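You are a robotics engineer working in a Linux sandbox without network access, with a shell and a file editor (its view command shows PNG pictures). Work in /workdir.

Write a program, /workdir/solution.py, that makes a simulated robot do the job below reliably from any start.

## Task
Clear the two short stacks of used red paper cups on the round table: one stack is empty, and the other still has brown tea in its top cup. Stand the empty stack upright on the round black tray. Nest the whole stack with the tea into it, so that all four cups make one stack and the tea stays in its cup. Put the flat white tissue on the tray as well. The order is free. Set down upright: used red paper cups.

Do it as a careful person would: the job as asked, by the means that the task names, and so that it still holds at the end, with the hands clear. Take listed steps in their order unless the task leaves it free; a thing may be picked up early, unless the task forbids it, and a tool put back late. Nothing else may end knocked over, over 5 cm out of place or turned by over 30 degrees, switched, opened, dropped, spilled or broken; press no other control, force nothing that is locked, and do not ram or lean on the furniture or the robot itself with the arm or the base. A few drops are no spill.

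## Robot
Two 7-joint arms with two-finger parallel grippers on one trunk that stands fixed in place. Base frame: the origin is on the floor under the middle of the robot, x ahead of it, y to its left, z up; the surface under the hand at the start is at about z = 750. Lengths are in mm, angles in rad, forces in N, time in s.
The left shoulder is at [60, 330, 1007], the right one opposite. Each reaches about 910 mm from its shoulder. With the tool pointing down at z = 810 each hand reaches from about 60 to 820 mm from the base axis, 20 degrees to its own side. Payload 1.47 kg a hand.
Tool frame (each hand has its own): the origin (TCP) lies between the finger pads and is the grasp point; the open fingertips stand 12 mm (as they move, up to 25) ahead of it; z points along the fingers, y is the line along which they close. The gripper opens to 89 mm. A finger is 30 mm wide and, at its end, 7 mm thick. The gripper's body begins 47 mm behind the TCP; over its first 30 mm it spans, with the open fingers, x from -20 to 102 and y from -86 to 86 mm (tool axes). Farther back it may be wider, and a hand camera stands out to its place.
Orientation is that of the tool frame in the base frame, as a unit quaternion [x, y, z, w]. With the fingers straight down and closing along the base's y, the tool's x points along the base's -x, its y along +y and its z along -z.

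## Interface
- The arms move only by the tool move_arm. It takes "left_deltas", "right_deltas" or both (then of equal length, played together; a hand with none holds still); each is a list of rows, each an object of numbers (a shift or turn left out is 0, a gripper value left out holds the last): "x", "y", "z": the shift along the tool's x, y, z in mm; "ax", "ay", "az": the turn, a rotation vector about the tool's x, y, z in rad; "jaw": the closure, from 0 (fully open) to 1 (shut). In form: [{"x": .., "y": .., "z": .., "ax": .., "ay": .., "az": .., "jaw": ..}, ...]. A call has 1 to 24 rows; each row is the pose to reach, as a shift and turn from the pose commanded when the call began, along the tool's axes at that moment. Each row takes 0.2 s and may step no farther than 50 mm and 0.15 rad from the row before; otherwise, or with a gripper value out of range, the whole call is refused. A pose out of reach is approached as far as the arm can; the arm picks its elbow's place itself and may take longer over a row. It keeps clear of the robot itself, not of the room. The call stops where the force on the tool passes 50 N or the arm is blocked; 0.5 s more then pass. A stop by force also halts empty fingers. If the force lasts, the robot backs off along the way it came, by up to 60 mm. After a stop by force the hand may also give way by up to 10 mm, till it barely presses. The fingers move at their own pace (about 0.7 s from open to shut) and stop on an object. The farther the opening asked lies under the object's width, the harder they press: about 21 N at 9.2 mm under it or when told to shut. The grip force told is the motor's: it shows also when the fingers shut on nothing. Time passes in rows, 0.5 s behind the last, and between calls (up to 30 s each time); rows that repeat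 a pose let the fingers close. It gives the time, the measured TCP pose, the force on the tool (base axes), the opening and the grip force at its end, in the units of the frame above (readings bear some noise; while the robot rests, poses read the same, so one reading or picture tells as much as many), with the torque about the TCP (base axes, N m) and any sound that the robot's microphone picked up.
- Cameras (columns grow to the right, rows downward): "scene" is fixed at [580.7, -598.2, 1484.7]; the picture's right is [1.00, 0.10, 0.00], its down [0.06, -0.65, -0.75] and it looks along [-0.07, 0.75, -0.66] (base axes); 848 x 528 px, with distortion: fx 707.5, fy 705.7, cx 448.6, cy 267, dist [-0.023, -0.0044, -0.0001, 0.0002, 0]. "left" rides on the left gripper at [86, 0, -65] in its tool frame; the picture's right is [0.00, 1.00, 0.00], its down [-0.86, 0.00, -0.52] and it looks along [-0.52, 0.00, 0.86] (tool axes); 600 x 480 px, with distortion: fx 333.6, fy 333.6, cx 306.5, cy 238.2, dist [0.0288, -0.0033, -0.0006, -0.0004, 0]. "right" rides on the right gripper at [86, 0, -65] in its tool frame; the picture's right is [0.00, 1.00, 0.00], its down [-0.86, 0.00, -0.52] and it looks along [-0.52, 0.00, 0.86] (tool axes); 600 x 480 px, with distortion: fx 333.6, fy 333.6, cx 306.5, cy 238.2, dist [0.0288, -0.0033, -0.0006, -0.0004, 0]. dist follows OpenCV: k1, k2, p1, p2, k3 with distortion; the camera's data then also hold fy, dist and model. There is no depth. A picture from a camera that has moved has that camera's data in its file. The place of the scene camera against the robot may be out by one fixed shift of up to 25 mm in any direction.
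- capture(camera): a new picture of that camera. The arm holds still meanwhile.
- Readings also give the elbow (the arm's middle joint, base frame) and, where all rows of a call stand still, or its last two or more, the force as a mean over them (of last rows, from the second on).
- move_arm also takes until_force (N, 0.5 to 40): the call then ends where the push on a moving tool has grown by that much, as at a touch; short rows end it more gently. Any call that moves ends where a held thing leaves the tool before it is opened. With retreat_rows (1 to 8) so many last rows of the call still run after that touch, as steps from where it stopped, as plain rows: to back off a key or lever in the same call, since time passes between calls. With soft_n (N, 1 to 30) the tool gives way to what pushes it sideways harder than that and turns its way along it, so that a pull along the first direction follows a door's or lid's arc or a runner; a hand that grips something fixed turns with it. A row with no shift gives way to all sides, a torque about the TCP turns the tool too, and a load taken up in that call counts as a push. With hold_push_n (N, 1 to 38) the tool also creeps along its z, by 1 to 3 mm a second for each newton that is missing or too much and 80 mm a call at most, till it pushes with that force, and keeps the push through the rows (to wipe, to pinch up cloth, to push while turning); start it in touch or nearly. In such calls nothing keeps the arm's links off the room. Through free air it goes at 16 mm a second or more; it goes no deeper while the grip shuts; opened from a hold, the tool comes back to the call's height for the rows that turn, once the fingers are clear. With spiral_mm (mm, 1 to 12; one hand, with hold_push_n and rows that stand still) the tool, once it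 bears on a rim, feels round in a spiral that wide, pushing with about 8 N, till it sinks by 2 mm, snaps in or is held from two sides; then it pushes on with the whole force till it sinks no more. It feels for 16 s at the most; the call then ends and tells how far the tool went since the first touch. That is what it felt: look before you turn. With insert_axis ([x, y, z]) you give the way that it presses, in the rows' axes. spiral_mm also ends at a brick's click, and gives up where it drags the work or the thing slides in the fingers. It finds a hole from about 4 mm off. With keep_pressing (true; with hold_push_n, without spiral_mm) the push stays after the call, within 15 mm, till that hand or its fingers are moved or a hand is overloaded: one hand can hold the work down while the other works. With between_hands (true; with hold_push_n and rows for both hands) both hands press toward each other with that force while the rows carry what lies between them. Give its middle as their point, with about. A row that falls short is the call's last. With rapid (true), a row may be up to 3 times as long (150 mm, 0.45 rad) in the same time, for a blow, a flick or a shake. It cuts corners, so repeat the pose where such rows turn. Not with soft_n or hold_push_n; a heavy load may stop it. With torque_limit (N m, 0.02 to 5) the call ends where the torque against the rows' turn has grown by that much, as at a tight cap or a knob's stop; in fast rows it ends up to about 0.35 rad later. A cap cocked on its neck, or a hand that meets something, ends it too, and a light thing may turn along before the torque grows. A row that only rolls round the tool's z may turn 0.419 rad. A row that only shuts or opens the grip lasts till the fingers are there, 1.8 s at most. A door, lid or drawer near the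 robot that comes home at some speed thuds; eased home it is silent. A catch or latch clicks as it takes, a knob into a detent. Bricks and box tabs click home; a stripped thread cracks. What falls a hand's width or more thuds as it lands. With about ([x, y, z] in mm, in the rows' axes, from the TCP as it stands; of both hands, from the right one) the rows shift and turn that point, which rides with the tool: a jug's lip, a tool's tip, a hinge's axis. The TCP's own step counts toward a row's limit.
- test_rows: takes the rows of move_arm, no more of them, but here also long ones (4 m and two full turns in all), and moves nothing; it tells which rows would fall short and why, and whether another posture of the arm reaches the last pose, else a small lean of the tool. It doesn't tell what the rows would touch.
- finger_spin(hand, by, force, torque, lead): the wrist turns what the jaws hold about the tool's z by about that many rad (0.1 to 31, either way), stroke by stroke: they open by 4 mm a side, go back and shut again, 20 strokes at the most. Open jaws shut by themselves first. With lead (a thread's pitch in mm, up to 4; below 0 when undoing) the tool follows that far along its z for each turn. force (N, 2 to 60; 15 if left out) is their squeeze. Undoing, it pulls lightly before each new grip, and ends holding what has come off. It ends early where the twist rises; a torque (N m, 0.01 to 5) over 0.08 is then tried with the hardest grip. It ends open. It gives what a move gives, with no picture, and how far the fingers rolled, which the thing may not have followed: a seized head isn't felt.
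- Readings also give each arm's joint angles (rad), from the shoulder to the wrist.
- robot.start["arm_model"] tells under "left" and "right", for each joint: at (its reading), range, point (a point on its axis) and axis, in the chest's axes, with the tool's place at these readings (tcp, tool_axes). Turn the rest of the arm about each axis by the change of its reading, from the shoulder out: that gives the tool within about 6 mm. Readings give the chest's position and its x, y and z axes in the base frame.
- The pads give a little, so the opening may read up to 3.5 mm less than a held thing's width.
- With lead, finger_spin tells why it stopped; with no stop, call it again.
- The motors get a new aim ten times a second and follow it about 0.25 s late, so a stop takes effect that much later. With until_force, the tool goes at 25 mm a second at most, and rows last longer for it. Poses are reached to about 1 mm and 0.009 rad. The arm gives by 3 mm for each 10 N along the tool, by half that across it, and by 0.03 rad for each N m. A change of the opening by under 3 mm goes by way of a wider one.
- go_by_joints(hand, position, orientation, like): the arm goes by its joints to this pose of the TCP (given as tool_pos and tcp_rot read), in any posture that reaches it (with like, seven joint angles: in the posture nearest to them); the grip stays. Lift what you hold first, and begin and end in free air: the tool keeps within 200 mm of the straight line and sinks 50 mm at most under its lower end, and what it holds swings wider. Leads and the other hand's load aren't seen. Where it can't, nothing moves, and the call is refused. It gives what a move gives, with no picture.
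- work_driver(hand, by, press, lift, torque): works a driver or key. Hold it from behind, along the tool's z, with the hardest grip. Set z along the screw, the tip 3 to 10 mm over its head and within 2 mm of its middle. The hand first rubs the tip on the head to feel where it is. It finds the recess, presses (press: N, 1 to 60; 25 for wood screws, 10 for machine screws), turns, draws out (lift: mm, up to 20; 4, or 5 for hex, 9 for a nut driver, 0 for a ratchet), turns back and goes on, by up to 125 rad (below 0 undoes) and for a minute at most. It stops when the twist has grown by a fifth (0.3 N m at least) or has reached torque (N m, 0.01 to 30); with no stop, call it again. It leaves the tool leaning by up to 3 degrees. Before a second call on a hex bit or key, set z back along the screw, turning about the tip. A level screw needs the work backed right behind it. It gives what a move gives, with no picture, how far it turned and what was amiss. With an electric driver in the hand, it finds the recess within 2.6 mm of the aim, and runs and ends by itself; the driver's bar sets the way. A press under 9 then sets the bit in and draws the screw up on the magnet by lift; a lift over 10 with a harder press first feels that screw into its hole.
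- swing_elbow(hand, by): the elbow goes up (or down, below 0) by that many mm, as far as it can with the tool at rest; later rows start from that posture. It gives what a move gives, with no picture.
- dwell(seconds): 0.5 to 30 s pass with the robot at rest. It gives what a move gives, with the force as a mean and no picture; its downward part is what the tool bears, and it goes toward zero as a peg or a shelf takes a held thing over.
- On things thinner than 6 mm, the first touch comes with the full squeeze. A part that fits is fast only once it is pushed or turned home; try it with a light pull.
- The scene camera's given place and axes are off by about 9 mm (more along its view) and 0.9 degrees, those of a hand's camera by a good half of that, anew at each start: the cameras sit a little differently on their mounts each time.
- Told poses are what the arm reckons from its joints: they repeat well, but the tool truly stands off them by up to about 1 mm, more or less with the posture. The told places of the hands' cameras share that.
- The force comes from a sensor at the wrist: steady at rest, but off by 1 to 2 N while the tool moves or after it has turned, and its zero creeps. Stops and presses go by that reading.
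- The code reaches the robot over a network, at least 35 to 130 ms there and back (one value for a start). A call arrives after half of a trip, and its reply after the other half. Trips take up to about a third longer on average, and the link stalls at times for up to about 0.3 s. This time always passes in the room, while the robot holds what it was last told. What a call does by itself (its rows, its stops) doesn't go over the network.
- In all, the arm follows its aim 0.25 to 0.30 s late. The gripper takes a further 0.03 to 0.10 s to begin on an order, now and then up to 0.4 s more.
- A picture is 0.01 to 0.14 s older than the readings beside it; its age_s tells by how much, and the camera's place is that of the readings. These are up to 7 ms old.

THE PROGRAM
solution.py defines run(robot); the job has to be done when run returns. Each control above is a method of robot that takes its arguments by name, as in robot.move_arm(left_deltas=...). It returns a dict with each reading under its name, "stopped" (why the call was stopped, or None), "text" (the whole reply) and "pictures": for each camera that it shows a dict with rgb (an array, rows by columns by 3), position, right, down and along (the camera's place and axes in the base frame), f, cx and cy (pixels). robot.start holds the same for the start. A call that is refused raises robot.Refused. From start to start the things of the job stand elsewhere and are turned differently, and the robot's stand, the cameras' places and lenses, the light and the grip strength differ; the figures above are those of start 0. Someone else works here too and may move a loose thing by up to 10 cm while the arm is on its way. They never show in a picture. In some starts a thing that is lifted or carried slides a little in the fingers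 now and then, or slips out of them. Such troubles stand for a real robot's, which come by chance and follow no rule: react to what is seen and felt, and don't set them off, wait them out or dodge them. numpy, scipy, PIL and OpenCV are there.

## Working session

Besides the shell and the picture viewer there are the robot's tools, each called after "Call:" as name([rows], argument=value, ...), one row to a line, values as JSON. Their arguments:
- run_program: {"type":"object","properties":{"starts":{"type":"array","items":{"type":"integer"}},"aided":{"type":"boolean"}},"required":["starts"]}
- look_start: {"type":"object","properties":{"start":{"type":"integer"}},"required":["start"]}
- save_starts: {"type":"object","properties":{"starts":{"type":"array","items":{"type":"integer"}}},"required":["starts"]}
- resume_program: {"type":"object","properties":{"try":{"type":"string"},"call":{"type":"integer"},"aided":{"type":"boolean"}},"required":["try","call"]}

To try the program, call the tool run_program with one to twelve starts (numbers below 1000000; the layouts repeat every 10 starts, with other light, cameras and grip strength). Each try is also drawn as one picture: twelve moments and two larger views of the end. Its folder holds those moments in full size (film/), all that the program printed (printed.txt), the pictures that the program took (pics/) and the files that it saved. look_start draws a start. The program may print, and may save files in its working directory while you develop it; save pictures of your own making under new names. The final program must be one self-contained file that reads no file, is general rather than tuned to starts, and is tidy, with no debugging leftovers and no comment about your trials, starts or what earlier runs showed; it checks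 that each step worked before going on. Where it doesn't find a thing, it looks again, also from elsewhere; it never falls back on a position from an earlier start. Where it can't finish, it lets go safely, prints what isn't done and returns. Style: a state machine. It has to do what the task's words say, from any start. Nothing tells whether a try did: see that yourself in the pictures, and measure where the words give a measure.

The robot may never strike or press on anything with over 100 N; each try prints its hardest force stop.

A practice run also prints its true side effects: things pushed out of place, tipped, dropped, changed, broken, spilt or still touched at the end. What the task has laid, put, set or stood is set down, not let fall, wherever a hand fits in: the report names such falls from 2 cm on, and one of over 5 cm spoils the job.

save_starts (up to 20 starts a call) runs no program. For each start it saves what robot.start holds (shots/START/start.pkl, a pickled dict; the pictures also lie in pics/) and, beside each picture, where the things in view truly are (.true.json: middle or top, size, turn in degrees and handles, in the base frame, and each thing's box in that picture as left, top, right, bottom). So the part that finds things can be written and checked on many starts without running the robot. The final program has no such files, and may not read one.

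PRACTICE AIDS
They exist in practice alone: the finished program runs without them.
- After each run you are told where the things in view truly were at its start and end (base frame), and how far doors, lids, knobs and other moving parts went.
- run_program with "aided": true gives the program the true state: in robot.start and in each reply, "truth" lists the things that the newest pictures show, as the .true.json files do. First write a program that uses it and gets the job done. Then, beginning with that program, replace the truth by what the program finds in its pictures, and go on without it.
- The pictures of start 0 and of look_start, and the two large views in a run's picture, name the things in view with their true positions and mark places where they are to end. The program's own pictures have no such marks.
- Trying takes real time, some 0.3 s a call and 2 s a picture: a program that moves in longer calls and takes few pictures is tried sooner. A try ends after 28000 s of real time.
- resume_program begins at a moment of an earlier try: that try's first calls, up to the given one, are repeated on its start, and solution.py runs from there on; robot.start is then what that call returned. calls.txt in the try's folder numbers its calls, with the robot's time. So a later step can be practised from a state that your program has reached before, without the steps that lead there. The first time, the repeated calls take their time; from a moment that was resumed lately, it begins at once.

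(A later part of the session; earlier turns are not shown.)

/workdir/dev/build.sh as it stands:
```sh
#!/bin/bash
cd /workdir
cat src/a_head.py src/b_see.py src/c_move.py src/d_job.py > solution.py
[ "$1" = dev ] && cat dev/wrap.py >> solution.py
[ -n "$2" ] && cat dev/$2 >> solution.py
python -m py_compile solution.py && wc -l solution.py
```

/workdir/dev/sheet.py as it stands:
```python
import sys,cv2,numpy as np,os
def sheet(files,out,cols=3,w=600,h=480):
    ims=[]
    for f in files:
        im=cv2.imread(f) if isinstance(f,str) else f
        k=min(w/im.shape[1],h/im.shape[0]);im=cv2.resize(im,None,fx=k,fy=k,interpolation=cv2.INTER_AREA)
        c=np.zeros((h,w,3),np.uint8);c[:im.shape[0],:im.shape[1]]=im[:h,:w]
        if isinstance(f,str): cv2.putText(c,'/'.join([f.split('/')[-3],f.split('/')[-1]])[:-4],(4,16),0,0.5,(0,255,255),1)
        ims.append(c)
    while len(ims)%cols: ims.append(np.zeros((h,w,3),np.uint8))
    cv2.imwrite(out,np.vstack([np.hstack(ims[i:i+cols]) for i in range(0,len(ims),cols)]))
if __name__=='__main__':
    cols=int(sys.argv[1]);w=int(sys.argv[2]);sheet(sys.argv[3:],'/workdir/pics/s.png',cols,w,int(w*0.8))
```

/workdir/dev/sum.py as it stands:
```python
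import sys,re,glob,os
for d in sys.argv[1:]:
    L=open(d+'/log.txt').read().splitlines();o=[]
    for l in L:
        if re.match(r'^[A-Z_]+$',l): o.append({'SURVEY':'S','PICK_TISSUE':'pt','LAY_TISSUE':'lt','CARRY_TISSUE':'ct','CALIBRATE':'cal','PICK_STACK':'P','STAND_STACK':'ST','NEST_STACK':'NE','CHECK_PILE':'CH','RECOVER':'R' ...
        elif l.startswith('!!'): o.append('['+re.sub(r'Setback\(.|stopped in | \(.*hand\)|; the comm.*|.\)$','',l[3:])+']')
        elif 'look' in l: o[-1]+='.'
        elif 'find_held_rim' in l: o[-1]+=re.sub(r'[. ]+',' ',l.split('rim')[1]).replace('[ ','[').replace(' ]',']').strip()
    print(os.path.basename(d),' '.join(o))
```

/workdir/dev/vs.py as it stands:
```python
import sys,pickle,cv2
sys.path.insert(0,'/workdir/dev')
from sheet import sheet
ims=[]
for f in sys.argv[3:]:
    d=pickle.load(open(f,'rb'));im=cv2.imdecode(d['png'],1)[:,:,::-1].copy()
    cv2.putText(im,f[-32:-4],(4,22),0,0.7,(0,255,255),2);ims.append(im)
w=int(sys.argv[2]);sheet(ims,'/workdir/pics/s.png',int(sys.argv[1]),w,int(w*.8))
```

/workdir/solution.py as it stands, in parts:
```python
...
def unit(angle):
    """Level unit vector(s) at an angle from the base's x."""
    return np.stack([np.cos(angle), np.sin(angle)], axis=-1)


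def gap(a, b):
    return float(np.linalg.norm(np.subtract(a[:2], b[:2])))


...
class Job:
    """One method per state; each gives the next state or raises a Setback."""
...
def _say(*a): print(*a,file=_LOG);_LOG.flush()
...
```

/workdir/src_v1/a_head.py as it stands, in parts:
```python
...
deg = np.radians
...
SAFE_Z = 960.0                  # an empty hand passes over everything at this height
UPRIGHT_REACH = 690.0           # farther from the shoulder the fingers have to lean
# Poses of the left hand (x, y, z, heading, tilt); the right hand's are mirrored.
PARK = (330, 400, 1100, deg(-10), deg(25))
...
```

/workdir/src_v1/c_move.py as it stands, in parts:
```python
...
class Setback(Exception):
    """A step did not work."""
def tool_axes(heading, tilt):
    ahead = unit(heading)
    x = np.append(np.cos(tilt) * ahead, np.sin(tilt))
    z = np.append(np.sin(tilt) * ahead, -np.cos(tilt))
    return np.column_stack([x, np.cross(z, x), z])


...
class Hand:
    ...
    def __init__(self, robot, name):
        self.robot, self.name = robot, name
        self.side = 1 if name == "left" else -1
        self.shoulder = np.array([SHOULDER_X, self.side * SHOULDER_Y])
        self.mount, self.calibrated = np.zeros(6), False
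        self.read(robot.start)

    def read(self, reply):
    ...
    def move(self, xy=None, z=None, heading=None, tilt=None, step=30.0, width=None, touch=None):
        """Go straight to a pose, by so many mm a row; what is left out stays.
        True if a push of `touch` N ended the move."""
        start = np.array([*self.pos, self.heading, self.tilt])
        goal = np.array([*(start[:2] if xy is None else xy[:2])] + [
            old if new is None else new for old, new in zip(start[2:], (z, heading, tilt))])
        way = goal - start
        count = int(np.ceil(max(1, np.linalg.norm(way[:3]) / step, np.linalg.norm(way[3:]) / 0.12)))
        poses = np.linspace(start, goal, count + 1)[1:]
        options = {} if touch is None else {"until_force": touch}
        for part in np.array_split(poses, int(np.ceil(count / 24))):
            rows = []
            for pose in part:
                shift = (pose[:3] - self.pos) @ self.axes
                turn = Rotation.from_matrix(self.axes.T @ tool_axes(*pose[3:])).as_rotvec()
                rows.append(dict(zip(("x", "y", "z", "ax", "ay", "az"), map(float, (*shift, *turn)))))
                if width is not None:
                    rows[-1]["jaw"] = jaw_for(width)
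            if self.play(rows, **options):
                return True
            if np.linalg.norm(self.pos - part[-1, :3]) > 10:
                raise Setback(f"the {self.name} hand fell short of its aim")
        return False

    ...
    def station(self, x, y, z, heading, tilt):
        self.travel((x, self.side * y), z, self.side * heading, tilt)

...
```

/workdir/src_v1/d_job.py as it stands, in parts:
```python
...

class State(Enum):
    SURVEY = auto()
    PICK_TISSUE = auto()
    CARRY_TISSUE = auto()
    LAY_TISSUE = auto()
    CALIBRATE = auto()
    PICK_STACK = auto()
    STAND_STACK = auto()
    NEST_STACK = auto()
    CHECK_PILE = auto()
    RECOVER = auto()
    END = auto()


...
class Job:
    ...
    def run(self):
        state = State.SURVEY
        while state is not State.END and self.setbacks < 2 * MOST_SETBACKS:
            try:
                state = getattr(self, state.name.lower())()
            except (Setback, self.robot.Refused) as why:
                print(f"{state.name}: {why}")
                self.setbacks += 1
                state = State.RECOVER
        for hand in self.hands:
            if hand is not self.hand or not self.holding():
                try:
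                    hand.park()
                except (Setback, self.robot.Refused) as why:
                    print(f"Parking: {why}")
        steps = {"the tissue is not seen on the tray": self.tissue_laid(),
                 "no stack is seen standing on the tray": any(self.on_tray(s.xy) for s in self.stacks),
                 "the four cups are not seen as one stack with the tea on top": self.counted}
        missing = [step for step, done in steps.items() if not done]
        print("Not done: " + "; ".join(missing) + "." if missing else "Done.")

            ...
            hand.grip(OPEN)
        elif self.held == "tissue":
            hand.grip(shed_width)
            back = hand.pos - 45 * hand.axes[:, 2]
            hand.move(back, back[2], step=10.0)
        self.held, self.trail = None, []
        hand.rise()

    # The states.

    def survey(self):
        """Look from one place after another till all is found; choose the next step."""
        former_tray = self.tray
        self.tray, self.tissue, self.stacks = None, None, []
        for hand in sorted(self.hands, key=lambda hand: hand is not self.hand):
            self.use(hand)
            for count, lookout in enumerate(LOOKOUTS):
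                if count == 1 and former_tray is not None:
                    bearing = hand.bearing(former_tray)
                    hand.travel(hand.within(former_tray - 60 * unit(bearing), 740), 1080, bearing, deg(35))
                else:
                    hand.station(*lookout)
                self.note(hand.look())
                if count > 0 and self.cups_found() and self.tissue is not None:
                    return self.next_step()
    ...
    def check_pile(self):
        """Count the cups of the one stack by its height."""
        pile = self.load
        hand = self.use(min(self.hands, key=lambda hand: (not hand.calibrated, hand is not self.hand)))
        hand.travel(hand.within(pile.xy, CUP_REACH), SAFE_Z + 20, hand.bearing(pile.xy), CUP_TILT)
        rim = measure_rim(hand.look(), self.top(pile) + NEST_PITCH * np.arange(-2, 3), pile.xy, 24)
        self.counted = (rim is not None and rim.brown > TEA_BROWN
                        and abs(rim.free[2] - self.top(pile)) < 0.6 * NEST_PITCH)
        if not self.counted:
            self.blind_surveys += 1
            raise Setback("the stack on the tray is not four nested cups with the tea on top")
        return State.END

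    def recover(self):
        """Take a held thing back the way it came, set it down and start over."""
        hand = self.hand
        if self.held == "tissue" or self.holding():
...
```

View /workdir/runs/019_start102/film.png

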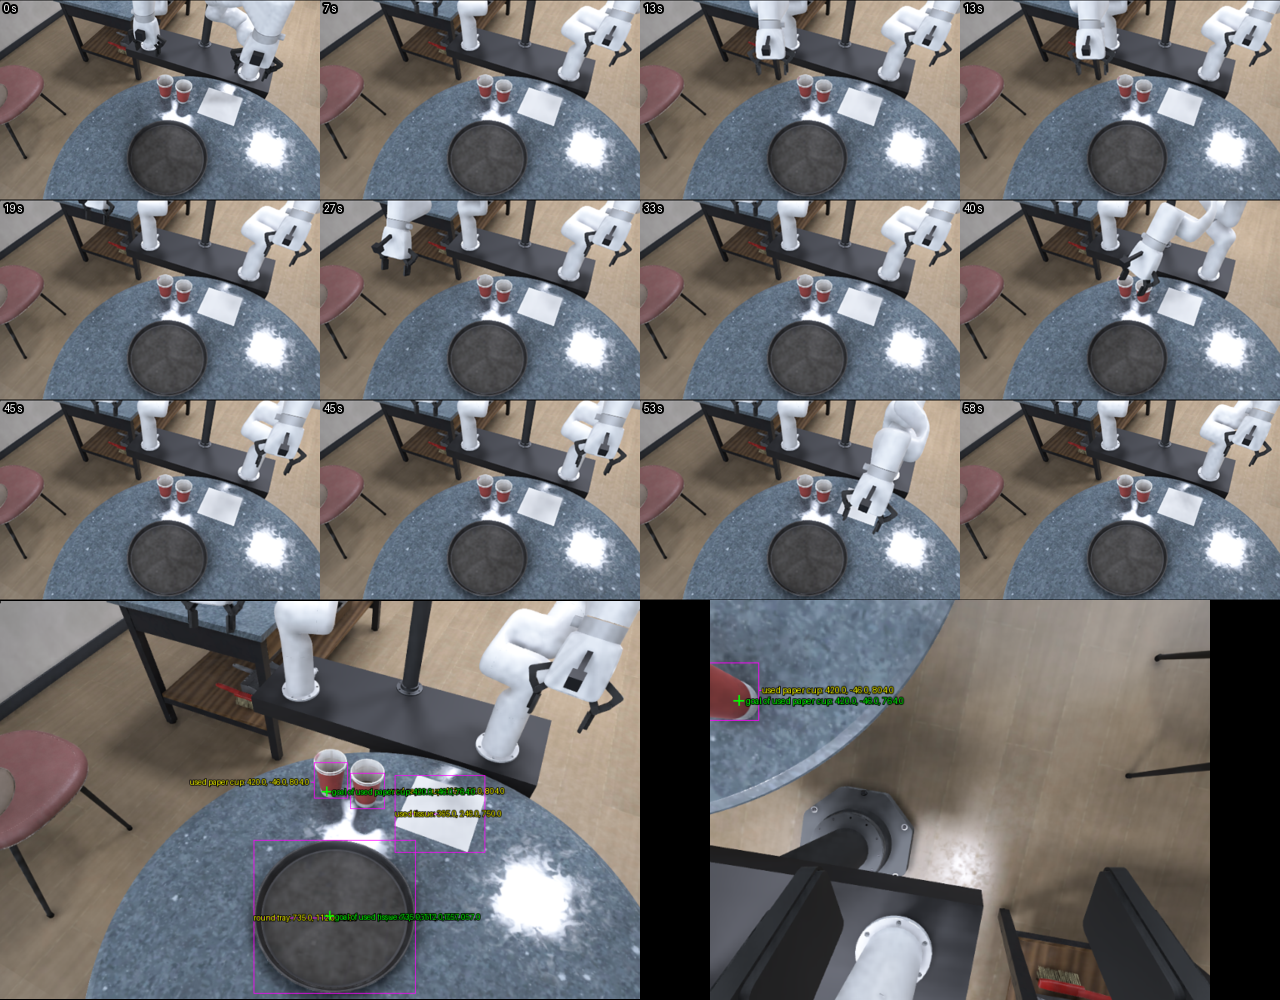

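```bash
cd /workdir && cp -r src src_v1 && ls runs | tail -8 && grep -n "park\|PARK" src/*.py
```

```text
013_start106
013_start107
013_start108
013_start109
019_start0
019_start102
019_start249
019_start252
src/a_head.py:38:PARK = (330, 400, 1100, deg(-10), deg(25))
src/c_move.py:117:    def park(self):
src/c_move.py:118:        if gap(self.pos, (PARK[0], self.side * PARK[1])) > 20:
src/c_move.py:119:            self.station(*PARK)
src/d_job.py:59:                    hand.park()
src/d_job.py:122:                other.park()
```

```bash
cd /workdir && python - <<'E'
import re
def sub(path,a,b):
    s=open(path).read(); assert s.count(a)==1,(path,a,s.count(a)); open(path,'w').write(s.replace(a,b))
sub('src/a_head.py','''UPRIGHT_REACH = 690.0 ''','''SWING_Z = 1030.0                # from this height up a move by the joints clears everything
UPRIGHT_REACH = 690.0 ''')
sub('src/a_head.py','''PARK = (330, 400, 1100, deg(-10), deg(25))
''','''PARK = (330, 400, 1100, deg(-10), deg(25))
PARK_POSTURE = (0.0, -0.7, 0.0, 2.0, 0.0, 1.0, 0.0)     # elbow up, each roll joint in mid-range
''')
sub('src/c_move.py','''        self.mount, self.calibrated = np.zeros(6), False
''','''        self.mount, self.calibrated = np.zeros(6), False
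        self.wound = True       # whether a joint may be near the end of its range
''')
sub('src/c_move.py','''            if np.linalg.norm(self.pos - part[-1, :3]) > 10:
                raise''','''            if np.linalg.norm(self.pos - part[-1, :3]) > 10 or abs(self.heading - part[-1, 3]) > 0.15:
                self.wound = True
                raise''')
sub('src/c_move.py','''            self.station(*PARK)
''','''            self.station(*PARK)

    def unwind(self):
        """Park by the joints, in a posture that leaves room for every turn."""
        if self.pos[2] < SWING_Z - 5:
            self.move(z=SWING_Z, step=18.0)
        self.wound = False
        x, y, z, heading, tilt = PARK
        turn = Rotation.from_matrix(tool_axes(self.side * heading, tilt)).as_quat()
        reply = self.robot.go_by_joints(hand=self.name, position=[x, self.side * y, z],
                                        orientation=turn.tolist(), like=list(PARK_POSTURE))
        self.read(reply)
        if reply["stopped"]:
            raise Setback(reply["stopped"])
''')
sub('src/d_job.py','''class State(Enum):
''','''class State(Enum):
    UNWIND = auto()
''')
sub('src/d_job.py','''        state = State.SURVEY
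        while''','''        state = State.UNWIND
        while''')
sub('src/d_job.py','''    # The states.

''','''    # The states.

    def unwind(self):
        for hand in reversed(self.hands):
            if hand.wound:
                hand.unwind()
        return State.SURVEY

''')
sub('src/d_job.py','''            return State.END
        return State.SURVEY


def run''','''            return State.END
        return State.UNWIND


def run''')
E
dev/build.sh dev; sed -i "s/{'SURVEY':'S',/{'UNWIND':'U','SURVEY':'S',/" dev/sum.py; grep -n "heading" src/c_move.py | head -30
```

```text
992 solution.py
9:def tool_axes(heading, tilt):
10:    ahead = unit(heading)
37:        self.heading = np.arctan2(self.axes[0, 1], -self.axes[1, 1])
38:        if self.side * self.heading > deg(120):     # each wrist winds inward only
39:            self.heading -= self.side * 2 * np.pi
42:        """The heading from the shoulder to a place."""
61:    def move(self, xy=None, z=None, heading=None, tilt=None, step=30.0, width=None, touch=None):
64:        start = np.array([*self.pos, self.heading, self.tilt])
66:            old if new is None else new for old, new in zip(start[2:], (z, heading, tilt))])
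81:            if np.linalg.norm(self.pos - part[-1, :3]) > 10 or abs(self.heading - part[-1, 3]) > 0.15:
111:    def travel(self, xy, z, heading, tilt, width=OPEN):
114:        self.move(xy, z, heading, tilt, step=40.0, width=width)
116:    def station(self, x, y, z, heading, tilt):
117:        self.travel((x, self.side * y), z, self.side * heading, tilt)
128:        x, y, z, heading, tilt = PARK
129:        turn = Rotation.from_matrix(tool_axes(self.side * heading, tilt)).as_quat()
137:def clear_heading(hand, xy, parts, stacks):
138:    """The heading nearest to the arm's own that keeps these parts off the stacks."""
139:    def room(heading):
140:        across = np.array([unit(heading), unit(heading + np.pi / 2)])
145:    heading = max((hand.bearing(xy) + turn for turn in turns), key=room)
146:    if room(heading) < 4:
148:    return heading
```

```bash
cd /workdir && cat > dev/x3.py <<'E'
# ---- drills: swapped hands / tissue laid over the tray's edge
_run=run
def run(robot):
    key=int(round(abs(robot.start['pictures']['scene']['position'][0])*10))
    rng=np.random.default_rng(key)
    MODE=_MODE
    if 'swap' in MODE:
        def hand_for(self,source,goal,goal_reach):
            def cost(hand):
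                beyond=(max(0,gap(hand.shoulder,source)-UPRIGHT_REACH)+max(0,gap(hand.shoulder,goal)-goal_reach))
                in_way=sum(hand.side*(stack.xy[1]-source[1])>20 for stack in self.stacks)
                return beyond, not hand.calibrated, -in_way
            return min(self.hands,key=cost)
        Job.hand_for=hand_for
    if 'edge' in MODE:
        f=Job.tissue_spot;ang=rng.uniform(0,6.28);r=rng.uniform(130,175)
        def g(s):
            if s.tissue_tries==1:
                _say('  drill edge',np.degrees(ang),r);return s.tray+r*unit(ang)
            return f(s)
        Job.tissue_spot=g
    _run(robot)
E
dev/build.sh dev x3.py; echo "_MODE='edge'" >> solution.py
```

```text
1014 solution.py
```

Call:
run_program(starts=[102,249,252,201,203,208], aided=true)

```text
start 102: the program ran to its end; ended at 187 s after 106 calls; force stops 0; side effects: none; picture: runs/020_start102/film.png
truly, at the start (base frame, mm): used paper cup middle [420.0, -46.0, 804.0], turned 15.0 degrees; round tray middle [735.0, 112.0, 762.0], turned -167.0 degrees; used paper cup middle [413.0, 52.0, 804.0], turned 120.0 degrees; cup a top [420.0, -46.0, 764.0], turned -90.0 degrees; used tissue middle [365.0, 246.0, 750.0], its own corners [[270.0, 341.0, 750.0], [270.0, 151.0, 750.0], [460.0, 151.0, 750.0], [460.0, 341.0, 750.0]], 100% lying open; lipstick-stained paper cup middle [420.0, -46.0, 811.0], turned -90.0 degrees; paper cup of cold tea middle [413.0, 52.0, 811.0], turned -90.0 degrees
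truly, at the end (base frame, mm): used paper cup middle [618.0, 106.0, 808.0], turned -36.0 degrees; round tray middle [720.0, 102.0, 762.0], turned -165.0 degrees; used paper cup middle [618.0, 106.0, 822.0], turned 111.0 degrees; cup a top [618.0, 106.0, 768.0], turned -141.0 degrees; used tissue middle [732.0, 94.0, 764.0], its own corners [[703.0, 108.0, 756.0], [722.0, 27.0, 756.0], [779.0, 125.0, 799.0], [774.0, 88.0, 759.0]], 22% lying open
Done.

start 249: the program ran to its end; ended at 137 s after 84 calls; force stops 0; side effects: none; picture: runs/020_start249/film.png
truly, at the start (base frame, mm): used paper cup middle [420.0, -46.0, 804.0], turned 15.0 degrees; round tray middle [742.0, 54.0, 762.0], turned 175.0 degrees; used paper cup middle [413.0, 52.0, 804.0], turned 120.0 degrees; cup a top [420.0, -46.0, 764.0], turned -90.0 degrees; used tissue middle [365.0, 246.0, 750.0], its own corners [[270.0, 341.0, 750.0], [270.0, 151.0, 750.0], [460.0, 151.0, 750.0], [460.0, 341.0, 750.0]], 100% lying open; lipstick-stained paper cup middle [420.0, -46.0, 811.0], turned -90.0 degrees; paper cup of cold tea middle [413.0, 52.0, 811.0], turned -90.0 degrees
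truly, at the end (base frame, mm): used paper cup middle [641.0, 17.0, 808.0], turned -54.0 degrees; round tray middle [742.0, 54.0, 762.0], turned 175.0 degrees; used paper cup middle [641.0, 17.0, 822.0], turned 103.0 degrees; cup a top [641.0, 17.0, 768.0], turned -149.0 degrees; used tissue middle [820.0, -35.0, 769.0], its own corners [[816.0, -14.0, 754.0], [775.0, -109.0, 765.0], [896.0, 5.0, 754.0], [824.0, -85.0, 757.0]], 31% lying open
STAND_STACK: something is in the way below the hand
RECOVER: stopped in row 5 (right hand): the held thing left the tool; the commanded pose is now the measured one
Done.

start 252: the program ran to its end; ended at 176 s after 105 calls; force stops 0; side effects: none; picture: runs/020_start252/film.png
truly, at the start (base frame, mm): used paper cup middle [420.0, -46.0, 804.0], turned 15.0 degrees; round tray middle [735.0, 112.0, 762.0], turned -167.0 degrees; used paper cup middle [413.0, 52.0, 804.0], turned 120.0 degrees; cup a top [420.0, -46.0, 764.0], turned -90.0 degrees; used tissue middle [365.0, 246.0, 750.0], its own corners [[270.0, 341.0, 750.0], [270.0, 151.0, 750.0], [460.0, 151.0, 750.0], [460.0, 341.0, 750.0]], 100% lying open; lipstick-stained paper cup middle [420.0, -46.0, 811.0], turned -90.0 degrees; paper cup of cold tea middle [413.0, 52.0, 811.0], turned -90.0 degrees
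truly, at the end (base frame, mm): used paper cup middle [671.0, 71.0, 808.0], turned -42.0 degrees; round tray middle [735.0, 113.0, 762.0], turned -167.0 degrees; used paper cup middle [672.0, 71.0, 822.0], turned 106.0 degrees; cup a top [672.0, 71.0, 768.0], turned -147.0 degrees; used tissue middle [778.0, 135.0, 764.0], its own corners [[707.0, 142.0, 756.0], [758.0, 95.0, 762.0], [861.0, 151.0, 754.0], [853.0, 139.0, 754.0]], 25% lying open
Done.

start 201: the program ran to its end; ended at 187 s after 104 calls; force stops 0; side effects: none; picture: runs/020_start201/film.png
truly, at the start (base frame, mm): used paper cup middle [470.0, -46.0, 804.0], turned 15.0 degrees; round tray middle [776.0, -9.0, 762.0], turned 14.0 degrees; used paper cup middle [463.0, 52.0, 804.0], turned 120.0 degrees; cup a top [470.0, -46.0, 764.0], turned -90.0 degrees; used tissue middle [415.0, 246.0, 750.0], its own corners [[320.0, 341.0, 750.0], [320.0, 151.0, 750.0], [510.0, 151.0, 750.0], [510.0, 341.0, 750.0]], 100% lying open; lipstick-stained paper cup middle [470.0, -46.0, 811.0], turned -90.0 degrees; paper cup of cold tea middle [463.0, 52.0, 811.0], turned -90.0 degrees
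truly, at the end (base frame, mm): used paper cup middle [707.0, -44.0, 808.0], turned -46.0 degrees; round tray middle [776.0, -9.0, 762.0], turned 14.0 degrees; used paper cup middle [708.0, -44.0, 822.0], turned 102.0 degrees; cup a top [708.0, -44.0, 768.0], turned -151.0 degrees; used tissue middle [816.0, 11.0, 763.0], its own corners [[736.0, -2.0, 754.0], [806.0, -25.0, 758.0], [903.0, -30.0, 767.0], [856.0, 26.0, 755.0]], 27% lying open
Done.

start 203: the program ran to its end; ended at 210 s after 109 calls; force stops 0; side effects: none; picture: runs/020_start203/film.png
truly, at the start (base frame, mm): used paper cup middle [420.0, -46.0, 804.0], turned 15.0 degrees; round tray middle [712.0, -4.0, 762.0], turned -113.0 degrees; used paper cup middle [413.0, 52.0, 804.0], turned 120.0 degrees; used tissue middle [365.0, 246.0, 750.0], its own corners [[270.0, 341.0, 750.0], [270.0, 151.0, 750.0], [460.0, 151.0, 750.0], [460.0, 341.0, 750.0]], 100% lying open; lipstick-stained paper cup middle [420.0, -46.0, 811.0], turned -90.0 degrees; paper cup of cold tea middle [413.0, 52.0, 811.0], turned -90.0 degrees
truly, at the end (base frame, mm): used paper cup middle [645.0, -53.0, 808.0], turned -30.0 degrees; round tray middle [712.0, -4.0, 762.0], turned -113.0 degrees; used paper cup middle [645.0, -53.0, 822.0], turned 93.0 degrees; cup a top [645.0, -53.0, 768.0], turned -135.0 degrees; used tissue middle [747.0, -6.0, 763.0], its own corners [[689.0, 33.0, 759.0], [709.0, 13.0, 755.0], [741.0, -84.0, 757.0], [795.0, -11.0, 755.0]], 28% lying open
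LAY_TISSUE: the left hand fell short of its aim
RECOVER: the left hand fell short of its aim
Done.

start 208: the program ran to its end; ended at 215 s after 121 calls; force stops 0; side effects: none; picture: runs/020_start208/film.png
truly, at the start (base frame, mm): used paper cup middle [470.0, 4.0, 804.0], turned 15.0 degrees; round tray middle [762.0, -100.0, 762.0], turned -165.0 degrees; used paper cup middle [463.0, 102.0, 804.0], turned 120.0 degrees; cup a top [470.0, 4.0, 764.0], turned -90.0 degrees; used tissue middle [415.0, 296.0, 750.0], its own corners [[320.0, 391.0, 750.0], [320.0, 201.0, 750.0], [510.0, 201.0, 750.0], [510.0, 391.0, 750.0]], 100% lying open; paper cup of cold tea middle [463.0, 102.0, 811.0], turned -90.0 degrees; lipstick-stained paper cup middle [470.0, 4.0, 811.0], turned -90.0 degrees
truly, at the end (base frame, mm): used paper cup middle [693.0, -124.0, 808.0], turned -59.0 degrees; round tray middle [764.0, -95.0, 762.0], turned -165.0 degrees; used paper cup middle [692.0, -123.0, 822.0], turned 90.0 degrees; cup a top [693.0, -124.0, 768.0], turned -164.0 degrees; used tissue middle [797.0, -70.0, 763.0], its own corners [[810.0, -15.0, 757.0], [765.0, -84.0, 755.0], [887.0, -81.0, 754.0], [858.0, -59.0, 754.0]], 31% lying open
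PICK_STACK: stopped in row 4 (right hand): the held thing left the tool; the commanded pose is now the measured one
Done.
```

```bash
cd /workdir && python dev/sum.py runs/020_*; echo; awk '/^STAND_STACK/{p=1} p{print; n++} n>32{exit}' runs/020_start249/log.txt | cut -c1-260; echo ----; grep -n "drill\|=> tray" runs/020_start{102,249,203}/log.txt | cut -c1-220
```

```text
020_start102 U S.. pt.. ct. lt. S.. pt.. ct. lt. S.. cal.... P...[1 0 11] ST.[1 1 10] S.. P...[1 0 11] NE.[1 0 11] S.. CH.
020_start201 U S.. pt.. ct. lt. S.. pt.. ct. lt. S.. cal.... P...[0 0 11] ST.[1 0 11] S.. P...[1 0 11] NE.[2 0 11] S.. CH.
020_start203 U S.. pt.. ct. lt [the left hand fell short of its aim] R [the left hand fell short of its aim] R U S.. pt.. ct. lt. S.. cal.... P...[1 2 11] ST.[2 1 11] S.. P...[1 0 10] NE.[2 0 11] S.. CH.
020_start208 U S.. pt.. ct. lt. S.. pt.. ct. lt. S.. cal.... P.. [row 4: the held thing left the tool] R U S.. P...[0 1 11] ST.[1 0 12] S.. P...[1 1 11] NE.[2 0 10] S.. CH.
020_start249 U S.. pt.. ct. lt. S.. cal.... P...[-1 0 10] ST.[9 7 -3] [something is in the way below the hand] R [row 5: the held thing left the tool] R U S.. P...[0 1 11] NE.[1 1 11] S.. CH.
020_start252 U S.. pt.. ct. lt. S.. pt.. ct. lt. S.. cal.... P...[0 2 10] ST.[2 1 10] S.. P...[1 1 10] NE.[0 1 10] S.. CH.

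STAND_STACK
   r 84.4 [673.4  13.5 893.2] [29.5 25.1] w 73.9 1.6 Fz 0.2    low[671,13,813]/15 tray[742,54,762] low[413,52,804] tis[820,-35,769] emp[676,16,830]/15 tea[413,52,811]
   look 16
      find_held_rim [ 9.  7. -3.]
   r 85.8 [673.2  13.3 890.2] [29.4 25.3] w 74.4 2.8 Fz 0.1 stopped in row 2 (right hand): touch; the    low[671,14,813]/15 tray[742,54,762] low[413,52,804] tis[820,-35,769] emp[675,15,827]/15 tea[413,52,811]
   r 87.0 [673.2  13.2 889.9] [29.4 25.3] w 74.4 2.8 Fz 0.1 stopped in row 3 (right hand): touch; the    low[671,14,813]/15 tray[742,54,762] low[413,52,804] tis[820,-35,769] emp[675,15,827]/16 tea[413,52,811]
!! Setback('something is in the way below the hand')
RECOVER
   r 88.6 [626.4   1.4 891.6] [40.7 25.3] w 73.2 0.2 Fz 0.4 stopped in row 5 (right hand): the held thing left the tool; the commanded pose is now the   low[642,17,808] tray[742,54,762] low[413,52,804] tis[820,-35,769] emp[642,17,815] tea[413,52,811]
!! Setback('stopped in row 5 (right hand): the held thing left the tool; the commanded pose is now the measured one')
RECOVER
   r 89.8 [626.2   2.9 891.3] [40.7 25.2] w 81.1 0.1 Fz 0.0    low[642,17,808] tray[742,54,762] low[413,52,804] tis[820,-35,769] emp[642,17,815] tea[413,52,811]
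   r 91.0 [626.2   2.9 891.3] [40.7 25.2] w 88.8 0.0 Fz -0.2    low[642,17,808] tray[742,54,762] low[413,52,804] tis[820,-35,769] emp[642,17,815] tea[413,52,811]
   r 92.5 [625.7   2.5 960.5] [40.7 25.2] w 88.8 0.1 Fz -0.1    low[642,17,808] tray[742,54,762] low[413,52,804] tis[820,-35,769] emp[642,17,815] tea[413,52,811]
UNWIND
SURVEY
   r 95.1 [ 400.2 -160.4 1119.2] [20. 25.] w 88.8 0.0 Fz -0.2    low[642,17,808] tray[742,54,762] low[413,52,804] tis[820,-35,769] tea[413,52,811] emp[642,17,815]
   look 17
      find_tray None
      find_tissue None
   r 98.0 [ 690.9   22.3 1079.1] [29.3 34.8] w 88.8 0.1 Fz -0.1    low[642,17,808] tray[742,54,762] low[413,52,804] tis[820,-35,769] emp[642,17,815] tea[413,52,811]
   look 18
      find_tray [739.8  53.4]
      find_tissue (array([818.8, -44.8]), 10432, True)
  => tray [739.8  53.4] tissue [818.8 -44.8] 10432 r98 168.0 [(array([412.7,  45.7]), True), (array([642.3,  17.5]), False)]
PICK_STACK
   r 100.6 [412.5  46.8 990.1] [46.9 25.2] w 88.8 0.0 Fz -0.2    low[642,17,808] tray[742,54,762] low[413,52,804] tis[820,-35,769] tea[413,52,811] emp[642,17,815]
   look 19
      measure_rim [411.7  51.6 864.5] s0.99 b1.80
   r 102.5 [412.4  50.9 899.4] [46.8 25. ] w 88.8 0.1 Fz -0.1    low[642,17,808] tray[742,54,762] low[413,52,804] tis[820,-35,769] tea[413,52,811] emp[642,17,815]
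   look 20
      measure_rim [411.9  51.8 864.3] s0.77 b1.60
   r 105.3 [412.4  51.7 851.5] [46.9 25. ] w 88.8 0.2 Fz 0.0    low[642,17,808] tray[742,54,762] low[413,52,804] tis[820,-35,769] tea[413,52,811] emp[642,17,815]
----
runs/020_start102/log.txt:16:  => tray [734.9 110.5] tissue [365.6 242.1] 34528 r98 491.0 [(array([413.2,  55.2]), True), (array([419.7, -36.8]), False)]
runs/020_start102/log.txt:31:  drill edge 211.2876092621663 157.72957065158369
runs/020_start102/log.txt:54:  => tray [717.7 101.3] tissue [604.9   5.4] 7680 r98 210.0 [(array([413.3,  55.4]), True), (array([419.8, -36.7]), False)]
runs/020_start102/log.txt:90:  => tray [717.2 101.6] tissue [728.2  83.3] 7600 r98 74.0 [(array([413.1,  55.4]), True), (array([419.6, -36.7]), False)]
runs/020_start102/log.txt:138:  => tray [717.3 103.2] tissue [729.2  85.6] 8032 r98 76.0 [(array([414.9,  46. ]), True), (array([619.3, 106.6]), False)]
runs/020_start102/log.txt:173:  => tray [717.5 103.1] tissue [729.3  85. ] 7908 r98 76.0 [(array([615.4, 107.2]), True)]
runs/020_start249/log.txt:16:  => tray [746.1  51.6] tissue [368.9 242.5] 34128 r98 524.0 [(array([415.3,  55.4]), True), (array([421.6, -38.9]), False)]
runs/020_start249/log.txt:31:  drill edge 329.2912038467859 167.48545739685852
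runs/020_start249/log.txt:54:  => tray [742.9  52.7] tissue [821.3 -44.7] 10300 r98 167.0 [(array([415.4,  55.4]), True), (array([421.8, -40. ]), False)]
runs/020_start249/log.txt:107:  => tray [739.8  53.4] tissue [818.8 -44.8] 10432 r98 168.0 [(array([412.7,  45.7]), True), (array([642.3,  17.5]), False)]
runs/020_start249/log.txt:142:  => tray [739.6  52.8] tissue [818.5 -45.1] 10384 r98 167.0 [(array([638.4,  16.3]), True)]
runs/020_start203/log.txt:16:  => tray [714.3 -13.2] tissue [363.7 240.1] 36476 r98 540.0 [(array([413.5,  46.9]), True), (array([421.3, -50.2]), False)]
runs/020_start203/log.txt:31:  drill edge 194.97843173120168 166.94465857471636
runs/020_start203/log.txt:61:  => tray [712.7 -12.2] tissue [361.7 226.4] 13264 r98 504.0 [(array([412.4,  44.9]), True), (array([422.5, -50.9]), False)]
runs/020_start203/log.txt:98:  => tray [713.  -12.6] tissue [753.7 -24.5] 9656 r98 107.0 [(array([412.4,  44.8]), True), (array([421.9, -52.4]), False)]
runs/020_start203/log.txt:145:  => tray [714.7  -3.6] tissue [754.6 -15.8] 9296 r98 106.0 [(array([412.6,  43.1]), True), (array([646.7, -51.8]), False)]
runs/020_start203/log.txt:180:  => tray [715.4  -3.8] tissue [754.5 -14.9] 9192 r98 105.0 [(array([643.5, -52.5]), True)]
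```

```bash
cd /workdir && awk '/^CARRY_TISSUE/{p=1} p{print; n++} n>26{exit}' runs/020_start203/log.txt | cut -c1-200; echo -----; grep -v "find_\|look\|measure" runs/020_start102/log.txt | awk '/^LAY_TISSUE/{p=1} p{print; n++} n>24{exit}' | cut -c1-200
```

```text
CARRY_TISSUE
  drill edge 194.97843173120168 166.94465857471636
   l 46.3 [635.3 131.8 919. ] [-5.9 20.1] w 2.0 16.4 Fz 0.0    low[420,-46,804] tray[712,-4,762] low[413,52,804] tis[650,131,865] tea[413,52,811] emp[420,-46,811]
   l 50.0 [542.3 -56.4 919.5] [ 2.  34.9] w 2.0 16.7 Fz -0.2    low[420,-46,804] tray[712,-4,762] low[413,52,804] tis[563,-61,865] emp[420,-46,811] tea[413,52,811]
   look 5
      find_tray [721.8 -10.7]
LAY_TISSUE
   l 53.0 [545.7 -62.  815. ] [ 2.2 32. ] w 2.0 16.8 Fz 21.4    low[423,-48,804]/4 tray[712,-4,762] low[413,52,804] tis[563,-72,778] emp[423,-48,809]/4 tea[413,52,811]
!! Setback('the left hand fell short of its aim')
RECOVER
   l 57.7 [626.2 133.8 909.4] [-6.  22.9] w 2.0 16.1 Fz -0.4    low[421,-47,804] tray[712,-4,762] low[412,50,804] tis[635,127,857] tea[412,50,811] emp[421,-47,811]
!! Setback('the left hand fell short of its aim')
RECOVER
   l 62.2 [366.9 237.3 919.7] [-17.   -0.1] w 2.0 16.5 Fz -0.4    low[421,-47,804] tray[712,-4,762] low[412,50,804] tis[358,233,867] tea[412,50,811] emp[421,-47,811]
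   l 64.7 [368.6 237.4 789.5] [-16.6   0.2] w 2.0 16.9 Fz -0.2    low[421,-47,804] tray[712,-4,762] low[412,50,804] tis[361,235,761] tea[412,50,811] emp[421,-47,811]
   l 66.1 [368.7 237.5 789.4] [-16.6   0.3] w 39.6 0.2 Fz -0.1    low[421,-47,804] tray[712,-4,762] low[412,50,804] tis[362,239,761] tea[412,50,811] emp[421,-47,811]
   l 67.8 [368.5 238.4 835.2] [-16.4   0.3] w 40.0 0.1 Fz -0.1    low[421,-47,804] tray[712,-4,762] low[412,50,804] tis[363,238,761] tea[412,50,811] emp[421,-47,811]
   l 69.8 [368.2 238.2 959.8] [-16.4   0.3] w 39.6 0.1 Fz 0.1    low[421,-47,804] tray[712,-4,762] low[412,50,804] tis[363,238,761] tea[412,50,811] emp[421,-47,811]
UNWIND
   l 71.3 [ 367.8  238.5 1029.8] [-16.4   0.3] w 40.0 0.1 Fz -0.1    low[421,-47,804] tray[712,-4,762] low[412,50,804] tis[363,238,761] tea[412,50,811] emp[421,-47,811]
   l 72.9 [ 329.5  400.6 1099.6] [-10.   24.9] w 40.0 0.1 Fz -0.4    low[421,-47,804] tray[712,-4,762] low[412,50,804] tis[363,238,761]
SURVEY
   l 75.8 [ 400.4  159.9 1121. ] [-20.2  25.3] w 88.8 0.0 Fz -0.5    low[421,-47,804] tray[712,-4,762] low[412,50,804] tis[363,238,761] tea[412,50,811] emp[421,-47,811]
   look 6
      find_tray None
      find_tissue (array([361.7, 226.4]), 13264, True)
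   l 78.6 [ 668.4   18.  1077.8] [-27.1  34.6] w 88.8 0.1 Fz -0.7    low[421,-47,804] tray[712,-4,762] low[412,50,804] tis[363,238,761] emp[421,-47,811] tea[412,50,811]
-----
LAY_TISSUE
   l 44.2 [591.9  35.7 797.7] [-28.7  36. ] w 2.0 13.7 Fz 2.9    low[420,-46,804] tray[735,112,762] low[413,52,804] tis[604,17,774] tea[413,52,811] emp[420,-46,811]
   l 46.0 [591.9  35.9 797.2] [-28.7  35.8] w 39.6 0.1 Fz 0.2    low[420,-46,804] tray[721,103,762] low[413,52,804] tis[597,3,773] tea[413,52,811] emp[420,-46,811]
   l 47.7 [566.3  47.3 831.7] [-29.2  35.5] w 40.0 0.0 Fz -0.3    low[420,-46,804] tray[720,102,762] low[413,52,804] tis[592,7,770] tea[413,52,811] emp[420,-46,811]
   l 50.0 [567.1  48.2 959.4] [-29.3  35.1] w 40.0 0.0 Fz -0.3    low[420,-46,804] tray[720,102,762] low[413,52,804] tis[592,7,770] tea[413,52,811] emp[420,-46,811]
   l 51.4 [476.4  97.6 960.2] [-29.3  35.3] w 40.0 0.0 Fz -0.6    low[420,-46,804] tray[720,102,762] low[413,52,804] tis[592,7,770] tea[413,52,811] emp[420,-46,811]
SURVEY
   l 53.2 [ 399.9  160.7 1119.2] [-19.8  25.3] w 88.9 0.0 Fz -0.6    low[420,-46,804] tray[720,102,762] low[413,52,804] tis[592,7,770] tea[413,52,811] emp[420,-46,811]
   l 56.7 [ 678.5  122.8 1080.3] [-18.6  34.6] w 88.9 0.0 Fz 0.0    low[420,-46,804] tray[720,102,762] low[413,52,804] tis[592,7,770] tea[413,52,811] emp[420,-46,811]
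  => tray [717.7 101.3] tissue [604.9   5.4] 7680 r98 210.0 [(array([413.3,  55.4]), True), (array([419.8, -36.7]), False)]
PICK_TISSUE
   l 59.5 [601.7  36.  979. ] [-28.6  20.3] w 54.8 0.1 Fz -0.5    low[420,-46,804] tray[720,102,762] low[413,52,804] tis[592,7,770] tea[413,52,811] emp[420,-46,811]
   l 61.4 [626.7  20.8 855.9] [-28.5   0. ] w 54.8 0.1 Fz 0.3    low[420,-46,804] tray[720,102,762] low[413,52,804] tis[592,7,770] tea[413,52,811] emp[420,-46,811]
   l 63.9 [618.3  32.4 814.9] [-28.5  -0.3] w 54.8 0.1 Fz 0.3    low[420,-46,804] tray[720,102,762] low[413,52,804] tis[593,7,770] tea[413,52,811] emp[420,-46,811]
   l 65.2 [618.1  32.1 797.4] [-28.5  -0.3] w 54.8 0.0 Fz -0.1    low[420,-46,804] tray[720,102,762] low[413,52,804] tis[595,7,768] tea[413,52,811] emp[420,-46,811]
   l 68.0 [619.1  32.7 778.4] [-28.5  -0.1] w 54.3 0.0 Fz 0.9 stopped in row 11 (left hand): touch; the    low[420,-46,804] tray[720,102,762] low[413,52,804] tis[597,10,769] tea[413,52,811] emp[420,-4
   l 76.3 [618.6  31.7 780.7] [-28.6   0.2] w 2.9 6.1 Fz 3.4    low[420,-46,804] tray[720,102,762] low[413,52,804] tis[603,24,768] tea[413,52,811] emp[420,-46,811]
   l 78.1 [617.6  31.5 792.1] [-28.6  -0.2] w 2.9 5.9 Fz 0.0    low[420,-46,804] tray[720,102,762] low[413,52,804] tis[601,23,775] tea[413,52,811] emp[420,-46,811]
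   l 80.5 [617.9  31.7 919.9] [-28.6  -0.3] w 2.9 6.2 Fz 0.2    low[420,-46,804] tray[720,102,762] low[413,52,804] tis[603,28,885] tea[413,52,811] emp[420,-46,811]
CARRY_TISSUE
   l 83.0 [731.9 121.3 920.4] [-17.4  35. ] w 2.9 6.5 Fz 0.4    low[420,-46,804] tray[720,102,762] low[413,52,804] tis[738,108,885] tea[413,52,811] emp[420,-46,811]
LAY_TISSUE
   l 86.0 [730.2 120.7 794.2] [-17.3  35.1] w 2.9 6.9 Fz 0.4    low[420,-46,804] tray[720,102,762] low[413,52,804] tis[733,105,774] tea[413,52,811] emp[420,-46,811]
   l 87.5 [730.1 120.6 794.3] [-17.3  35.1] w 39.6 0.0 Fz 0.4    low[420,-46,804] tray[720,102,762] low[413,52,804] tis[732,94,764] tea[413,52,811] emp[420,-46,811]
   l 89.1 [706.  128.3 831.4] [-17.3  35.1] w 39.6 0.0 Fz 0.3    low[420,-46,804] tray[720,102,762] low[413,52,804] tis[732,94,764] tea[413,52,811] emp[420,-46,811]
```

```bash
cd /workdir && cat dev/slips.py | head -30; grep -B9 "^STAND_STACK" runs/020_start249/log.txt | cut -c1-200; echo; grep -h "find_held_rim" runs/0{10,11,12,20}*/log.txt | sed 's/.*rim //' | tr -d '[]' | awk '{print $3}' | sort -n | uniq -c | tr '\n' ';'; python dev/vs.py 2 600 runs/020_start249/v15_*.pkl runs/020_start249/v16_*.pkl
```

```text
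import sys,re,glob
for d in sys.argv[1:]:
    L=open(d+'/log.txt').read().split('\n');out=[];prev=None;pp={}
    for l in L:
        m=re.match(r'(\w*) (left|right) t ([\d.]+) \[([^\]]*)\].* w ([\d.-]+) ([\d.-]+) stop (.*)',l)
        if not m: continue
        tcp=[float(v) for v in m[4].split(',')]
        th=[(a,[int(v) for v in b.split(',')],c) for a,b,c in re.findall(r'(\w+)\[([-\d, ]+)\](/\d+)?',m[7])]
        near=[(a,[round(b[i]-tcp[i]) for i in range(3)],c) for a,b,c in th if a in('low','lip','pap') and abs(b[0]-tcp[0])+abs(b[1]-tcp[1])<40]
        for a,b,c in th:
            if a!='low':
                if a in pp and m[1] in('above','near','down','') and sum(abs(x-y) for x,y in zip(b,pp[a]))>4 or a in('rou','tis') and a in pp and sum(abs(x-y) for x,y in zip(b,pp[a]))>4: out.append('MOVED %s %s->%s at %s'%(a,pp[a],b,m[1]))
                pp[a]=b
        if m[1] in('grip','lift','carry','lower','set'):
            near.sort(key=lambda t:-t[1][2])
            out.append('%s%s:%s%s%s'%(m[1][0],'!' if 'left the' in l else '',near[0][1][2] if near else None,near[0][2] if near else '','(%s,%s)'%(m[5],m[6]) if m[1] in('grip','set') else ''))
    print(d[-8:],' '.join(out))
      measure_rim [419.1 -46.1 864.9] s0.99 b1.03
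   r 74.7 [418.5 -46.  899.7] [88.7 25.2] w 88.8 0.1 Fz 1.8    low[420,-46,804] tray[742,54,762] low[413,52,804] tis[820,-35,769] emp[420,-46,811] tea[413,52,811]
   look 14
      measure_rim [419.  -46.4 864.3] s0.98 b1.03
   r 77.4 [419.1 -45.8 852.5] [88.7 24.7] w 88.8 0.2 Fz -0.1    low[420,-46,804] tray[742,54,762] low[413,52,804] tis[820,-35,769] emp[420,-46,811] tea[413,52,811]
   r 79.2 [420.  -46.  854.4] [88.6 24.9] w 74.9 4.9 Fz 3.7    low[420,-45,804] tray[742,54,762] low[413,52,804] tis[820,-35,769] emp[420,-45,811] tea[413,52,811]
   r 80.6 [418.2 -46.4 892.2] [88.6 24.8] w 74.9 4.0 Fz -0.4    low[418,-46,842] tray[742,54,762] low[413,52,804] tis[820,-35,769] emp[418,-46,849] tea[413,52,811]
   look 15
      find_held_rim [-1.  0. 10.]
STAND_STACK

      1 -3.;      4 6.;      1 8.;      2 9.;     33 10.;     73 11.;     19 12.;      6 13.;
```

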